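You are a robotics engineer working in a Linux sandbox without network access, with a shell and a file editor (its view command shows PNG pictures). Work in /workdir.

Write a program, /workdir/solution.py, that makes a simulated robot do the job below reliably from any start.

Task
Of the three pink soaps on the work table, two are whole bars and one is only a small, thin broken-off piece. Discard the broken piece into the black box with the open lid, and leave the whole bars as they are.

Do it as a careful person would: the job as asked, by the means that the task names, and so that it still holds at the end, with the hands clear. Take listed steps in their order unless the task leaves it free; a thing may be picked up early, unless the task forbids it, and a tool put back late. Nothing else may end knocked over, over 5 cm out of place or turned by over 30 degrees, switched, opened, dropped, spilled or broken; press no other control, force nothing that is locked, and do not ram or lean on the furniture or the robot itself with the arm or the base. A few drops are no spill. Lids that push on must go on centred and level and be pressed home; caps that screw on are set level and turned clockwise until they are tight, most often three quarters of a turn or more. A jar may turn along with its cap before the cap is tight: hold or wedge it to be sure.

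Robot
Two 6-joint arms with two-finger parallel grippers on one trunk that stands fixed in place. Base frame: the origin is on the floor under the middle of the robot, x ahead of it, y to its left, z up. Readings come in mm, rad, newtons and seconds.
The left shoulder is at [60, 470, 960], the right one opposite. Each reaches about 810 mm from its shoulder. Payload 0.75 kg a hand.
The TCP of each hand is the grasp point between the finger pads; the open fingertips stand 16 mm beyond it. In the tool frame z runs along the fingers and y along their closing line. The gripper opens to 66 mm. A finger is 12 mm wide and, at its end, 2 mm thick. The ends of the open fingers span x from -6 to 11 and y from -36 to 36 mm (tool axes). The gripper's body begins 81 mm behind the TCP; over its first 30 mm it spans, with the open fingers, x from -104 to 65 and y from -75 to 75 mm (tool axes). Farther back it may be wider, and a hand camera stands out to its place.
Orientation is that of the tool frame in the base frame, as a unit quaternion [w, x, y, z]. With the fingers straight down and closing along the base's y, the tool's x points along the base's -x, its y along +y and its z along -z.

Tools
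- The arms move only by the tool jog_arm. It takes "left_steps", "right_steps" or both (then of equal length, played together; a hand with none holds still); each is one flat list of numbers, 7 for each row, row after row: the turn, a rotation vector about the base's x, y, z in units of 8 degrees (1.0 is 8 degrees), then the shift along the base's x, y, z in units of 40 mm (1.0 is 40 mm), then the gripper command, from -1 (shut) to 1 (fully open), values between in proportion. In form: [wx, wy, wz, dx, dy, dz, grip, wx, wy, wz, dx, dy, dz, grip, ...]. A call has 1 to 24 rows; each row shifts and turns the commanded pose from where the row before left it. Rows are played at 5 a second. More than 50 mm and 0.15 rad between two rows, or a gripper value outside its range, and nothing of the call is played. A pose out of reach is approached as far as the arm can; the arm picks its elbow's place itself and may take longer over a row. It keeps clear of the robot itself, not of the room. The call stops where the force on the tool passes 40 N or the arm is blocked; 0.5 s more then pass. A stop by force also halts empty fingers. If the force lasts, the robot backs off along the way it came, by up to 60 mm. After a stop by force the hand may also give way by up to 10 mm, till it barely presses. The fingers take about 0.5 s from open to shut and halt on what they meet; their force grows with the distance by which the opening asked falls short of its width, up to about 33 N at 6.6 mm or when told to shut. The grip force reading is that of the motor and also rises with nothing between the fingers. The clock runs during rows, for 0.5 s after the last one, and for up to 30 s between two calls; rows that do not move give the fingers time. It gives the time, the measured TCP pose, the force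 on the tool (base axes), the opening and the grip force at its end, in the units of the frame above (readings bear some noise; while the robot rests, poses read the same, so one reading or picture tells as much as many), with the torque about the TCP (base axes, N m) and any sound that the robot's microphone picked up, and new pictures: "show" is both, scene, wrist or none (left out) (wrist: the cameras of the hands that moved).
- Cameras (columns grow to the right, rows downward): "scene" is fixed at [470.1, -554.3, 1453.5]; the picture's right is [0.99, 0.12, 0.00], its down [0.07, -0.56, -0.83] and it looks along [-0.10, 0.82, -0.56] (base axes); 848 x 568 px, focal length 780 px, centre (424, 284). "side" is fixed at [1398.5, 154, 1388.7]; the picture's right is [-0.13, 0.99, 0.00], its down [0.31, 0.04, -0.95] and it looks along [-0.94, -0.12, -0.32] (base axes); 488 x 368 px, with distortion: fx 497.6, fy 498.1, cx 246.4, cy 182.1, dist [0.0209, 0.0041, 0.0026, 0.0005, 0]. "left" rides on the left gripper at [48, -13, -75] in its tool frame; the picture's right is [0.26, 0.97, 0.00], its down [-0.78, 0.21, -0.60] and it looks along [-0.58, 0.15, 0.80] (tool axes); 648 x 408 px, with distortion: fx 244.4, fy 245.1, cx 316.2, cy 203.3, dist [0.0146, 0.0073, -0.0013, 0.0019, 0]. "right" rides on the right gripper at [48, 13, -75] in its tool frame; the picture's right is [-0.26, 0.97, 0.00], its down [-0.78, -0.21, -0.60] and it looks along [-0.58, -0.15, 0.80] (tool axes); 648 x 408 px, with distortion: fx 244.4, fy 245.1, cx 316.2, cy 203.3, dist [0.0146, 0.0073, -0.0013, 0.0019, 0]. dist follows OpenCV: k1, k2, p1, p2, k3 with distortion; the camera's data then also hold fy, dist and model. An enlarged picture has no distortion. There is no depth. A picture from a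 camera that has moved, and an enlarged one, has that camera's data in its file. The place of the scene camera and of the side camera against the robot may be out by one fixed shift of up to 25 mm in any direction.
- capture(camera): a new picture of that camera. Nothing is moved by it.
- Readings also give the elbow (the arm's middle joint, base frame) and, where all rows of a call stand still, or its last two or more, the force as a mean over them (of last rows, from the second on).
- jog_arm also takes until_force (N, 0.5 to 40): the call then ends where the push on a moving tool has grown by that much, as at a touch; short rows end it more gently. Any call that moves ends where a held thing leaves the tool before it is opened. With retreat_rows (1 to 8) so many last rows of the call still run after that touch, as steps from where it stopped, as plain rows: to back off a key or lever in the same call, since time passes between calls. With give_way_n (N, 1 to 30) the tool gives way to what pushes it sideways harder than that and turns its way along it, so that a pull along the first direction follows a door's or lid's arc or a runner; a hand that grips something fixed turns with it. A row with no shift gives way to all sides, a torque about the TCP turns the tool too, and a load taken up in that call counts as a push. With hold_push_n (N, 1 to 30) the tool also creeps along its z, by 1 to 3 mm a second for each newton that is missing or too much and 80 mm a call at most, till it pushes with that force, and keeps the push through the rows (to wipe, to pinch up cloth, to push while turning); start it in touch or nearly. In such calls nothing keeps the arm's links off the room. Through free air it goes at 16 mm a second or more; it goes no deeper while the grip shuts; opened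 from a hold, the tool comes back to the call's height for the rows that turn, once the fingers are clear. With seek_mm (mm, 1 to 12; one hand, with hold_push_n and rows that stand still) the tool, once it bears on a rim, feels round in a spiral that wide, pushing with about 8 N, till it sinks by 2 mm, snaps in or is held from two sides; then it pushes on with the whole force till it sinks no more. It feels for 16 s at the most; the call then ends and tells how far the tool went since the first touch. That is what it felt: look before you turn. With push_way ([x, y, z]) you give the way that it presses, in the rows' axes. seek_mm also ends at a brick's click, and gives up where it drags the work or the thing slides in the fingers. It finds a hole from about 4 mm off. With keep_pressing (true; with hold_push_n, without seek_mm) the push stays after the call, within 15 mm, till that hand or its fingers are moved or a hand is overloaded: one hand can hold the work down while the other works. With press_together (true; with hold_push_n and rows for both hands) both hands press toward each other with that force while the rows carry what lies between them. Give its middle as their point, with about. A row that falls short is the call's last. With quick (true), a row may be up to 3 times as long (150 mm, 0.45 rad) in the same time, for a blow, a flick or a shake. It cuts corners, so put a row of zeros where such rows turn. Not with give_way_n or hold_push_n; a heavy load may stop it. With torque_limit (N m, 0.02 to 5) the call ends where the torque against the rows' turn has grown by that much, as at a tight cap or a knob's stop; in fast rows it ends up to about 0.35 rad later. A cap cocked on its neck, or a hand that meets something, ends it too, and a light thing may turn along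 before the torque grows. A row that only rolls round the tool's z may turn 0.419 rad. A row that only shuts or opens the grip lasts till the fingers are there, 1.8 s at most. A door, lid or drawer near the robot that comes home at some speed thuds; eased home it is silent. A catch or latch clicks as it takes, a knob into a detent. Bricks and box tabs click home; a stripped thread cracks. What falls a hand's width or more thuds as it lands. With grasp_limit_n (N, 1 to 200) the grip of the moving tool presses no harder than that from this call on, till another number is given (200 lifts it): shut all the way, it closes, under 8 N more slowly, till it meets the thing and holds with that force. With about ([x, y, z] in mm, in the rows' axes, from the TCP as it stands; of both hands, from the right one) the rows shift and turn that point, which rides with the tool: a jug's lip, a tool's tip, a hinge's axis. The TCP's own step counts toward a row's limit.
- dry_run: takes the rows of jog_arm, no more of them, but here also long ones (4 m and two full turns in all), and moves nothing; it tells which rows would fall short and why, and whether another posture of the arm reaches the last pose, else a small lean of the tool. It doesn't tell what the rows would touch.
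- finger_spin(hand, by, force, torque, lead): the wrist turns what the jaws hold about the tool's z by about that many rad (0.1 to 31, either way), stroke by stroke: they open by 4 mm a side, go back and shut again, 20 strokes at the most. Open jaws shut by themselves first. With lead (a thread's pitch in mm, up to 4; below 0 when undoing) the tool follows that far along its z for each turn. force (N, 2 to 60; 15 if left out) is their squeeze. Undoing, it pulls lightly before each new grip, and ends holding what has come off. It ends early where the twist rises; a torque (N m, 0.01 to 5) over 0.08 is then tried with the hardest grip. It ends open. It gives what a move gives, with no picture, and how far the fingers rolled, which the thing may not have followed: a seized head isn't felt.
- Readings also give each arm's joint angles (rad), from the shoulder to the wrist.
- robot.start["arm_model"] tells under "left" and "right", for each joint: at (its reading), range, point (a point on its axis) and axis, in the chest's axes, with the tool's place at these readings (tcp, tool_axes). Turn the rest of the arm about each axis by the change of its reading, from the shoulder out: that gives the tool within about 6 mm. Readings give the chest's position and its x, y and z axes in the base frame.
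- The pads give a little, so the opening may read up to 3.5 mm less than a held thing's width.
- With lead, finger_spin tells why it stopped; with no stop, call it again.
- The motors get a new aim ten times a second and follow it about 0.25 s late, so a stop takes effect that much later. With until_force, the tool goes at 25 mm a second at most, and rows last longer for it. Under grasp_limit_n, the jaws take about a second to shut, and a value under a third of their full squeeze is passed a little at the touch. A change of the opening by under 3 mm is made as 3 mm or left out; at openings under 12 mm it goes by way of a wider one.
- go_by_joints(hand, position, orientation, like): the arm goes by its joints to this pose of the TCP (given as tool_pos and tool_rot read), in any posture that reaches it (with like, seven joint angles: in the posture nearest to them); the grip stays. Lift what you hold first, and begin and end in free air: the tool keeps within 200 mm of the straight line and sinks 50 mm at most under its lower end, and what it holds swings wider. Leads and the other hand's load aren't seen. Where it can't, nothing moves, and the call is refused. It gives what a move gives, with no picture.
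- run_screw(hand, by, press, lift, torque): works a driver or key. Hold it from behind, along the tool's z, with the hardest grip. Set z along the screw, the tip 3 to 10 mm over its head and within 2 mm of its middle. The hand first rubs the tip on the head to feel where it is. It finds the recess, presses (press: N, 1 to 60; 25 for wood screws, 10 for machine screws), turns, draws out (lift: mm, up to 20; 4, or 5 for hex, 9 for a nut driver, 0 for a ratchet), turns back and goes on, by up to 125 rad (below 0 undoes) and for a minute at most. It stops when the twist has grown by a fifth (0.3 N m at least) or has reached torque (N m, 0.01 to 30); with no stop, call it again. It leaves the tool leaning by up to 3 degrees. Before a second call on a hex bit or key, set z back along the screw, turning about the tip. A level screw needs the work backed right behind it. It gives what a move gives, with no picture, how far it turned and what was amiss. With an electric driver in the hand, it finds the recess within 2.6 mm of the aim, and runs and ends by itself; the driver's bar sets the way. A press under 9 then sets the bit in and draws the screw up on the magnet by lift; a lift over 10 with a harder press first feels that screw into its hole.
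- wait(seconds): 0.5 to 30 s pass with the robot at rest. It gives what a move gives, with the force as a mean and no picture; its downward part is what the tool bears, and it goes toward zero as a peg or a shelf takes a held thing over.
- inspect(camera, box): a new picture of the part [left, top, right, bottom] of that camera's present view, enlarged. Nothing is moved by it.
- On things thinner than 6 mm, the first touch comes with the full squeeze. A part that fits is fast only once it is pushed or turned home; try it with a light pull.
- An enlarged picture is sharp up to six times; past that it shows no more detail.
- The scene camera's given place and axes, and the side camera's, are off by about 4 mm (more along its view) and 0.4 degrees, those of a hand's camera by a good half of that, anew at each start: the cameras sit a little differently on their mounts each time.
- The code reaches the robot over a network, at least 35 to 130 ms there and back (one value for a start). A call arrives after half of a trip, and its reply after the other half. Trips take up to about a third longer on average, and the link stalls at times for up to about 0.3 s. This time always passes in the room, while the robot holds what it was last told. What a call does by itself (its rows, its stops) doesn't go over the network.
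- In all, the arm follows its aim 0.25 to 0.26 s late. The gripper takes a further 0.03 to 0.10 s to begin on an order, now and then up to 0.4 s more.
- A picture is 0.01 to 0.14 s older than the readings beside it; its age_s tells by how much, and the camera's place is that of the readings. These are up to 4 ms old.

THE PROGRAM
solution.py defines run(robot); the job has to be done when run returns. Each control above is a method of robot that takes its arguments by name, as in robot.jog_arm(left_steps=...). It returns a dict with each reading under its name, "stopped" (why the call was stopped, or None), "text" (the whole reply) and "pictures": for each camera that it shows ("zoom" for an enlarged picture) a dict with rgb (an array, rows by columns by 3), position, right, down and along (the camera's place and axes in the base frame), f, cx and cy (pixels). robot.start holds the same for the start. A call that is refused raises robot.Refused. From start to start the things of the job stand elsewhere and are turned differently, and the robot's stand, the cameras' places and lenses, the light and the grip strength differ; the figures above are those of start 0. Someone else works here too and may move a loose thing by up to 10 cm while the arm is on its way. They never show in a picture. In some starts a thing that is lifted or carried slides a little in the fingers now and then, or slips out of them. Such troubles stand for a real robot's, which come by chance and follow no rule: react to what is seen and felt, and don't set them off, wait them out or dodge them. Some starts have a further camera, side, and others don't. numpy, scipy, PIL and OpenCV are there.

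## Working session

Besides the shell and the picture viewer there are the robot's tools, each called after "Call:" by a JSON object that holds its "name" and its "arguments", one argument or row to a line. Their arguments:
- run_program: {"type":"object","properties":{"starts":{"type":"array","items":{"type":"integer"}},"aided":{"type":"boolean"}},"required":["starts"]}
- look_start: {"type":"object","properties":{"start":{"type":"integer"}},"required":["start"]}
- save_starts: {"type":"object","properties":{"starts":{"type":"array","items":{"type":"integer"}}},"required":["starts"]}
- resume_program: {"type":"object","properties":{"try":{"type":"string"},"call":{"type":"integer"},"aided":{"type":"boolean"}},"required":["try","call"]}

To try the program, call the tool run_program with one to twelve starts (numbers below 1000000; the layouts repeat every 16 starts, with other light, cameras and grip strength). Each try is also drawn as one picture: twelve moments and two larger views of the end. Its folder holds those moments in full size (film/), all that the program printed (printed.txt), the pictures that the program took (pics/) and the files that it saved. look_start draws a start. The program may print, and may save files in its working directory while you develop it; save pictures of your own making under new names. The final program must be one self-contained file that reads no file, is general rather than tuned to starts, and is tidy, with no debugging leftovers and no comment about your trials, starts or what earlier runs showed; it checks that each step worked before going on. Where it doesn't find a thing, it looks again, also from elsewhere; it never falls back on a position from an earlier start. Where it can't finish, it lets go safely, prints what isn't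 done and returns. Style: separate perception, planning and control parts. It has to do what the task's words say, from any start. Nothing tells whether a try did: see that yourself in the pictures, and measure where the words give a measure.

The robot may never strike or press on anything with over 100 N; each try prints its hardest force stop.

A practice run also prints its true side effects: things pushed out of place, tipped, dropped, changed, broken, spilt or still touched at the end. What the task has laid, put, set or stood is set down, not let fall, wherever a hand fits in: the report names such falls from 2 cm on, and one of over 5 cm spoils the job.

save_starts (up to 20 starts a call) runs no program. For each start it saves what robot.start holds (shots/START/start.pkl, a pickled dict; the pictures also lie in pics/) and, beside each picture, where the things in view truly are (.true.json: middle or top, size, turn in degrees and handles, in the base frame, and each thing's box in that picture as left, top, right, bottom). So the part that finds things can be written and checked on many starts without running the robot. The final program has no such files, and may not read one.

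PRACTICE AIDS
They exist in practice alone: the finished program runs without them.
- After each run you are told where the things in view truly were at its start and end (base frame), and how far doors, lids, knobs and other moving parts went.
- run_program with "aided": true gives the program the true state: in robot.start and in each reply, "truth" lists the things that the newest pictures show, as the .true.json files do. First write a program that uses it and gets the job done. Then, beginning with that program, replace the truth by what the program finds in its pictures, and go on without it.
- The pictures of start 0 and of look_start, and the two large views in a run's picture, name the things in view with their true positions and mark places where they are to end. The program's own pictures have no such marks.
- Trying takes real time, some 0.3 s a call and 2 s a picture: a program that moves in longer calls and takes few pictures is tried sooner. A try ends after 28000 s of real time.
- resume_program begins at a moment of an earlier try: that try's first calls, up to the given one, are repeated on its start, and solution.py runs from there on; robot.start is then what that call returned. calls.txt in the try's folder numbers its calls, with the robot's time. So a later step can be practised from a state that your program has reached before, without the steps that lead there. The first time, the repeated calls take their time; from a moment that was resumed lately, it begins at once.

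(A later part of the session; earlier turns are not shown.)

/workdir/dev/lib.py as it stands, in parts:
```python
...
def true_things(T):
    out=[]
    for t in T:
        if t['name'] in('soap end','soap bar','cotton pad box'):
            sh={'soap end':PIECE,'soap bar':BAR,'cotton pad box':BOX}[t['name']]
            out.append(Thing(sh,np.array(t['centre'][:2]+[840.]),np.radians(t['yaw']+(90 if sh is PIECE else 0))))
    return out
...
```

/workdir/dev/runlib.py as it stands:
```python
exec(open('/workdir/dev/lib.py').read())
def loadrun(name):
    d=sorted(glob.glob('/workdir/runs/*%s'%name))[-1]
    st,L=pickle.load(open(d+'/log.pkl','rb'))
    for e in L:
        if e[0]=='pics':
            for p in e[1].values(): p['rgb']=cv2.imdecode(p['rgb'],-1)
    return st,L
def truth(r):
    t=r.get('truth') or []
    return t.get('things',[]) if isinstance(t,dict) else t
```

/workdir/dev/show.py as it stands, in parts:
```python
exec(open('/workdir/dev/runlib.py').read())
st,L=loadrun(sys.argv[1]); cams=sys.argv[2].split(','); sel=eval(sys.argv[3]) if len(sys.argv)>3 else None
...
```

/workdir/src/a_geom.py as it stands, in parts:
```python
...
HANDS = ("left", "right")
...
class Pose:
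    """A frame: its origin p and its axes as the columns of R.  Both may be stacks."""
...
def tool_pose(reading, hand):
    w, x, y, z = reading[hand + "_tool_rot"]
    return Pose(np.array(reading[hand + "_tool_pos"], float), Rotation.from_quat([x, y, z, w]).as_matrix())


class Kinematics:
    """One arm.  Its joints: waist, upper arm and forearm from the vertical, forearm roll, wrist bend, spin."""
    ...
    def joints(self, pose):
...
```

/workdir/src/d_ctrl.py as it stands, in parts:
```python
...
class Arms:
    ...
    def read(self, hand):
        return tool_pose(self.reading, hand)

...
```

View /workdir/dev/v.png

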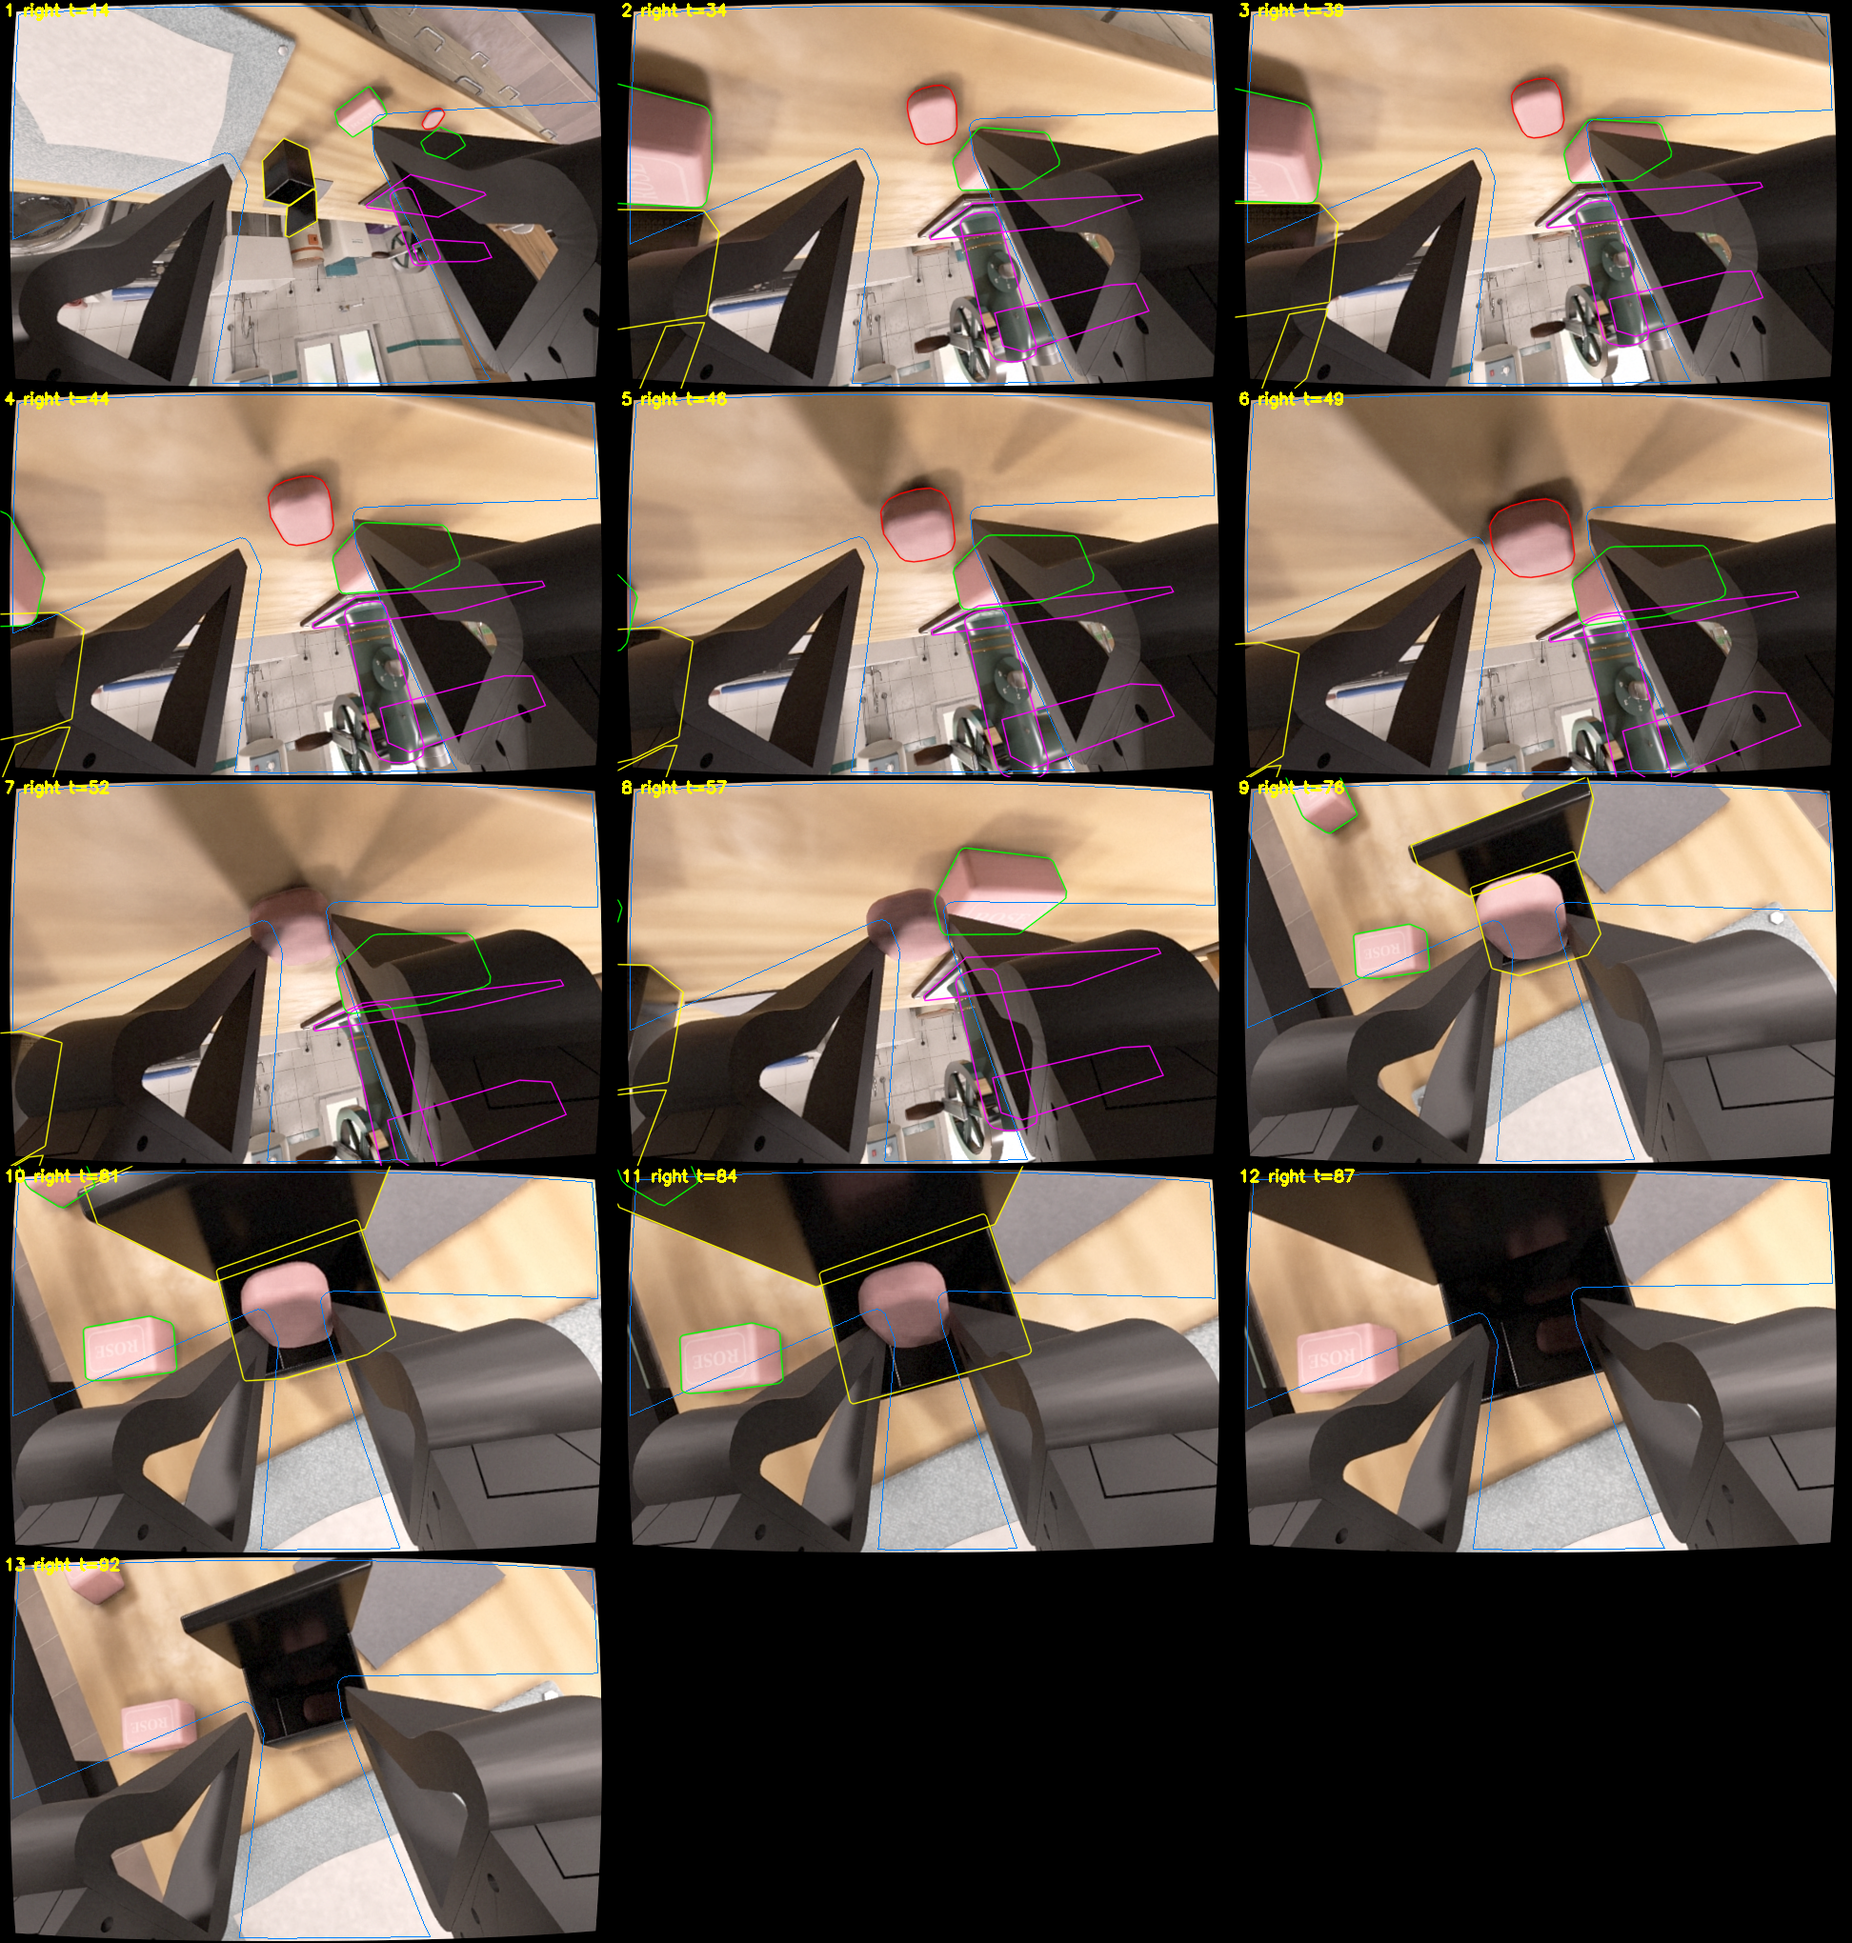

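```bash
cd /workdir && cat > dev/track.py <<'E'
exec(open('/workdir/dev/runlib.py').read())
st,L=loadrun(sys.argv[1])
K={h:Kinematics(st,h) for h in HANDS}; last={h:K[h].joints(tool_pose(st,h)) for h in HANDS}
for e in L:
    if e[0]=='obs': print('   obs %.1fs'%e[5])
    if e[0]!='jog': continue
    r=e[3]
    for h,s in e[1].items():
        aim=Pose(*e[2][h]); m=tool_pose(r,h); q=K[h].joints(m)
        print('%5.1f %s n=%2d pos %s aim-meas %s | dq(mrad) %s lag %s F %s w %.1f %s'%(r['time_s'],h[0],len(s),m.p,aim.p-m.p,np.round(1000*(q-last[h])).astype(int),np.round(1000*(K[h].joints(aim)-q)).astype(int),np.round(r[h+'_force']).astype(int),r[h+'_gripper_width'],[k for k in r if 'sound' in k or 'heard' in k]))
        last[h]=q
E
python dev/track.py 7; python - <<'E'
exec(open('/workdir/dev/runlib.py').read())
st,L=loadrun('7')
J=[e for e in L if e[0]=='jog']
for e in J[-9:-5]: print(set(e[3])-set(J[0][3]), e[3]['text'][:200].replace('\n',' | '))
print([t for t in truth(J[-12][3]) if t['name']=='soap end'])
E
```

```text
   obs 2.4s
   obs 4.8s
 10.0 l n=10 pos [ 268.1  297.7 1134.4] aim-meas [-1.3  1.  -3. ] | dq(mrad) [ 286 -779   88   94 -473  802] lag [-19 -14  10  25 -17 -18] F [ 6 -9  9] w 65.9 []
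 13.0 r n=12 pos [ 270.9 -307.9 1130.7] aim-meas [-1.2 -0.1 -2.5] | dq(mrad) [ -426  -689    44    58  -455 -1142] lag [ 22 -17   7 -27 -27  24] F [ 8  7 10] w 65.9 []
 13.8 l n= 1 pos [ 268.1  298.2 1133.9] aim-meas [-1.3  0.5 -2.5] | dq(mrad) [ 1 -3  1  1 -3 -2] lag [-19 -11   8  24 -14 -16] F [ 5 -7  6] w 65.9 []
 13.8 r n= 1 pos [ 270.6 -308.3 1130.3] aim-meas [-0.9  0.3 -2.1] | dq(mrad) [-3 -2  1  3 -1 -3] lag [ 25 -15   6 -30 -25  27] F [9 4 9] w 65.9 []
   obs 4.7s
 27.9 r n= 3 pos [ 269.9 -308.7 1129.4] aim-meas [-0.2  0.7 -1.2] | dq(mrad) [ 3 -4  2 -4 -3  3] lag [ 22 -11   4 -26 -22  24] F [5 3 5] w 51.1 []
 32.8 r n=21 pos [330.3  55.6 913.7] aim-meas [2.  7.1 1.4] | dq(mrad) [ 595 1160  518 -497 -503  995] lag [  5  20 -14 -16   5  14] F [ -7 -18   0] w 51.1 []
 33.6 r n= 1 pos [330.3  55.9 913.8] aim-meas [2.  6.8 1.3] | dq(mrad) [ 0 -1  1 -2 -3  2] lag [  5  20 -15 -14   8  12] F [ -6 -16   1] w 51.1 []
   obs 0.2s
 36.0 r n= 3 pos [330.4  56.5 913.9] aim-meas [1.9 6.2 1.2] | dq(mrad) [ 0  2 -2  1  2 -1] lag [  5  18 -13 -15   6  13] F [ -5 -14   0] w 51.1 []
 37.2 r n= 3 pos [327.5  61.6 916.2] aim-meas [ 1.2  4.3 -0.1] | dq(mrad) [ 25   4   7 -78  -7  92] lag [  5  19 -11 -13  16   8] F [ 0 -4  2] w 51.1 []
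 38.5 r n= 3 pos [328.1  64.5 914.5] aim-meas [1.8 5.7 1.4] | dq(mrad) [  5  13   0 -16   3  13] lag [  5  25 -22  -9  29   2] F [ -6 -20   0] w 51.1 []
 39.3 r n= 1 pos [328.1  64.6 914.6] aim-meas [1.8 5.6 1.3] | dq(mrad) [ 0  0 -1  0  0  0] lag [  5  25 -21  -9  28   2] F [ -5 -16   0] w 51.1 []
   obs 0.2s
 41.5 r n= 6 pos [344.   76.1 886.3] aim-meas [4.5 5.8 2.8] | dq(mrad) [-20  98  17  -1 -15 -14] lag [ -1  26 -29  -1  28  -5] F [ -8 -20   1] w 51.1 []
 42.7 r n= 3 pos [347.   76.2 887.4] aim-meas [4.2 6.  3.3] | dq(mrad) [ -7   2  -6   9   0 -10] lag [  0  24 -29  -2  26  -1] F [ -9 -20   1] w 51.1 []
 43.6 r n= 1 pos [347.1  76.4 887.5] aim-meas [4.1 5.8 3.2] | dq(mrad) [ 0  1 -1  0  1 -1] lag [  0  23 -28  -2  25   0] F [ -7 -18   0] w 51.1 []
   obs 0.2s
 45.4 r n= 4 pos [355.8  81.4 871.4] aim-meas [4.7 6.2 2.9] | dq(mrad) [-10  50  14  -9 -17   8] lag [ -1  28 -33   4  30  -5] F [ -9 -21   2] w 51.1 []
 46.2 r n= 1 pos [355.9  81.5 871.5] aim-meas [4.6 6.1 2.8] | dq(mrad) [ 0  0 -1  0  1 -1] lag [ -1  27 -32   3  29  -4] F [ -8 -19   2] w 51.1 []
   obs 0.2s
 48.1 r n= 4 pos [364.4  86.6 858.8] aim-meas [4.4 5.7 2.7] | dq(mrad) [-13  48  -1  14  -6 -15] lag [  1  27 -31  -3  29  -2] F [-10 -21   2] w 51.1 []
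 48.9 r n= 1 pos [364.5  86.8 858.9] aim-meas [4.3 5.5 2.6] | dq(mrad) [ 0  0  0 -3 -1  2] lag [  0  27 -31   0  30  -4] F [ -9 -20   2] w 51.1 []
   obs 0.2s
 50.8 r n= 3 pos [365.1  88.1 859.2] aim-meas [3.7 4.2 2.3] | dq(mrad) [-1  4 -6  7  3 -9] lag [  1  22 -25  -7  27   5] F [ -6 -14   2] w 29.9 []
 51.6 r n= 1 pos [365.1  88.2 859.2] aim-meas [3.7 4.1 2.3] | dq(mrad) [0 0 0 0 0 0] lag [  1  22 -25  -7  27   5] F [ -5 -13   2] w 29.9 []
   obs 0.2s
 54.6 r n=10 pos [364.1  86.5 889.1] aim-meas [ 4.4  6.  32.1] | dq(mrad) [   0  -14 -105   56  135  -89] lag [  1 -25 -71  -9  25   4] F [-1  2 -9] w 29.9 []
 56.4 r n= 6 pos [365.8  90.6 919.2] aim-meas [ 3.4  3.7 31.9] | dq(mrad) [  0 -36 -59   6  14  -9] lag [  1 -31 -62 -13  14  10] F [-1 -1 -9] w 29.9 []
 57.2 r n= 1 pos [366.   90.7 920.1] aim-meas [ 3.2  3.6 31. ] | dq(mrad) [ 0 -2  0 -1 -3  1] lag [  1 -29 -63 -11  17   9] F [ 0  0 -8] w 29.9 []
   obs 0.2s
 68.7 r n=24 pos [421.6 -62.4 967.7] aim-meas [ 1.   1.2 17.5] | dq(mrad) [-353 -370   44  493  -13  632] lag [ -2 -23 -38   5   8  -2] F [14 17 -1] w 29.9 []
 74.2 r n=24 pos [ 558.9 -195.6 1021.3] aim-meas [3.1 2.5 1.3] | dq(mrad) [-509   60 -124  551  158  511] lag [ -5  10   0  31  -3 -17] F [-20  -7  -4] w 29.5 []
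 75.4 r n= 3 pos [ 562.4 -192.3 1023.1] aim-meas [2.7 1.8 0.8] | dq(mrad) [ -6  10   1  37  -6 -15] lag [ -5  11  -1  24   2 -19] F [-7 -2  2] w 29.5 []
 76.2 r n= 1 pos [ 562.5 -192.3 1023. ] aim-meas [2.6 1.8 0.9] | dq(mrad) [ 0 -1  1  1 -3 -2] lag [ -5  11  -2  23   4 -17] F [-6 -1  1] w 29.5 []
   obs 0.1s
 78.7 r n= 8 pos [ 564.7 -175.6  982.9] aim-meas [ 0.6  4.9 -4.2] | dq(mrad) [ 29  54  98  24 -89 -44] lag [  1  16  11  30  -3 -27] F [2 0 5] w 29.5 []
 80.0 r n= 3 pos [ 563.3 -171.9  976.3] aim-meas [ 0.1  4.3 -2.6] | dq(mrad) [  7   6  18   6 -16  -7] lag [ -1  14   7  30   4 -27] F [-5 -2  2] w 29.5 []
 80.8 r n= 1 pos [ 563.2 -171.8  976.1] aim-meas [ 0.2  4.2 -2.4] | dq(mrad) [ 0  2 -3 -4  6  3] lag [ -1  12  10  34  -2 -30] F [-6 -2  2] w 29.5 []
   obs 0.1s
 82.8 r n= 5 pos [ 565.9 -161.6  957.6] aim-meas [ 0.2  4.4 -3.6] | dq(mrad) [ 15  35  42  22 -46 -25] lag [  1  15   9  28   1 -26] F [ 3 -1  6] w 29.5 []
 83.6 r n= 1 pos [ 565.6 -161.3  957.1] aim-meas [ 0.5  4.1 -3.1] | dq(mrad) [ 1  1  0 -1  1  2] lag [  0  14   8  29   0 -27] F [2 0 7] w 29.5 []
   obs 0.1s
 85.8 r n= 3 pos [ 565.6 -161.3  956.6] aim-meas [ 0.5  4.1 -2.6] | dq(mrad) [ 0  0  2  2 -3 -4] lag [  0  14   6  27   3 -23] F [6 2 2] w 43.6 []
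 86.6 r n= 1 pos [ 565.5 -161.3  956.6] aim-meas [ 0.6  4.1 -2.6] | dq(mrad) [0 0 0 0 0 0] lag [  0  15   6  27   3 -23] F [5 2 1] w 43.6 []
 89.6 r n=11 pos [ 555.9 -188.1  992.7] aim-meas [ 1.2  1.4 24. ] | dq(mrad) [-43 -69 -88 -40 134  61] lag [ -4 -28 -45  22   5 -19] F [ 0  0 -9] w 43.6 []
 91.2 r n= 5 pos [ 558.1 -190.1 1019.2] aim-meas [-0.4  0.6 24.1] | dq(mrad) [ -4 -33 -58  -6  13   2] lag [ -5 -32 -42  24   1 -19] F [-1  1 -9] w 43.6 []
 92.0 r n= 1 pos [ 558.4 -190.1 1020.2] aim-meas [-0.7  0.6 23.1] | dq(mrad) [-1  0 -2  1  1 -1] lag [ -4 -32 -39  23   1 -18] F [ 0  0 -8] w 43.6 []
 96.4 r n=17 pos [ 411.3 -215.2 1106.6] aim-meas [-5.2  0.5  7.8] | dq(mrad) [ 157 -492 -153 -290  117 -983] lag [  8 -22 -19  -3   1  -8] F [14  7  5] w 43.6 []
100.4 r n=17 pos [ 272.1 -302.3 1126. ] aim-meas [-3.8  0.3 -1.7] | dq(mrad) [  155  -518  -139  -295   128 -1068] lag [ 30 -18   2 -28 -15  26] F [10  5  7] w 43.6 []
{"right joints allow a turn about the tool's z of"} time_s: 82.8 | left_tool_pos: [267.1, 299.4, 1135.8] | left_tool_rot: [0.19, 0.251, 0.948, -0.05] | left_force: [0.6, -0.4, -0.1] | left_ft_torque: [0.0, 0.0, 0.05] | left_gripper_width: 65.9 | left_grip_force: 0
{"right joints allow a turn about the tool's z of", 'left_mean force', 'right_mean force'} time_s: 83.6 | left_tool_pos: [267.1, 299.4, 1135.8] | left_tool_rot: [0.19, 0.251, 0.948, -0.05] | left_force: [-0.2, -0.4, 0.5] | left_mean force: [0.82, -0.88, 0.19] | left_ft_torque: [0.02, -0.02, 0.02] | lef
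{"right joints allow a turn about the tool's z of", 'left_mean force', 'right_mean force'} time_s: 85.8 | left_tool_pos: [267.0, 299.4, 1135.8] | left_tool_rot: [0.19, 0.251, 0.948, -0.05] | left_force: [0.6, -1.5, 0.4] | left_mean force: [0.54, -0.52, 0.37] | left_ft_torque: [0.02, 0.04, -0.03] | left
{"right joints allow a turn about the tool's z of", 'left_mean force', 'right_mean force'} time_s: 86.6 | left_tool_pos: [267.0, 299.4, 1135.9] | left_tool_rot: [0.19, 0.251, 0.948, -0.05] | left_force: [0.7, 0.5, 0.5] | left_mean force: [0.61, -1.0, -0.09] | left_ft_torque: [0.02, 0.0, 0.03] | left_gr
[{'name': 'soap end', 'centre': [570.0, -161.0, 983.0], 'size': [31.0, 46.0, 14.0], 'yaw': 163.0, 'tilt': 77, 'foot_top_z': [959.0, 1008.0]}]
```

```bash
cd /workdir && cat runs/006_start7/calls.txt | tail -14 | cut -c1-200; python - <<'E'
exec(open('/workdir/dev/runlib.py').read())
st,L=loadrun('7')
J=[e for e in L if e[0]=='jog']
print([l for e in J for l in e[3]['text'].split('\n') if not l.startswith(('left','right','chest','time'))])
P=[e for e in L if e[0]=='pics']
a=P[11][1]['right']['rgb']; b=P[12][1]['right']['rgb']
f=lambda im:cv2.resize(np.clip(im[60:260,220:420,::-1]*6.,0,255).astype(np.uint8),None,fx=3,fy=3)
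cv2.imwrite('dev/v.png',np.hstack([f(a),f(b)]))
print(a[170:185,335:350].reshape(-1,3).mean(0),a[170:185,335:350].reshape(-1,3).std(0),a[200:215,305:320].reshape(-1,3).mean(0),a[60:85,325:345].reshape(-1,3).mean(0),a[115:135,325:345].reshape(-1,3).mean(0))
E
```

```text
39 80.8 s jog_arm
40 80.9 s capture
41 82.8 s jog_arm
42 83.6 s jog_arm
43 83.7 s capture
44 85.8 s jog_arm
45 86.6 s jog_arm
46 86.7 s capture
47 89.6 s jog_arm
48 91.2 s jog_arm
49 92.0 s jog_arm
50 92.1 s capture
51 96.4 s jog_arm
52 100.4 s jog_arm
[]
[12.1  5.2  4.2] [1.6 1.7 1.5] [8.9 6.6 5. ] [18.6 10.6  9.7] [5.5 3.1 2.6]
```

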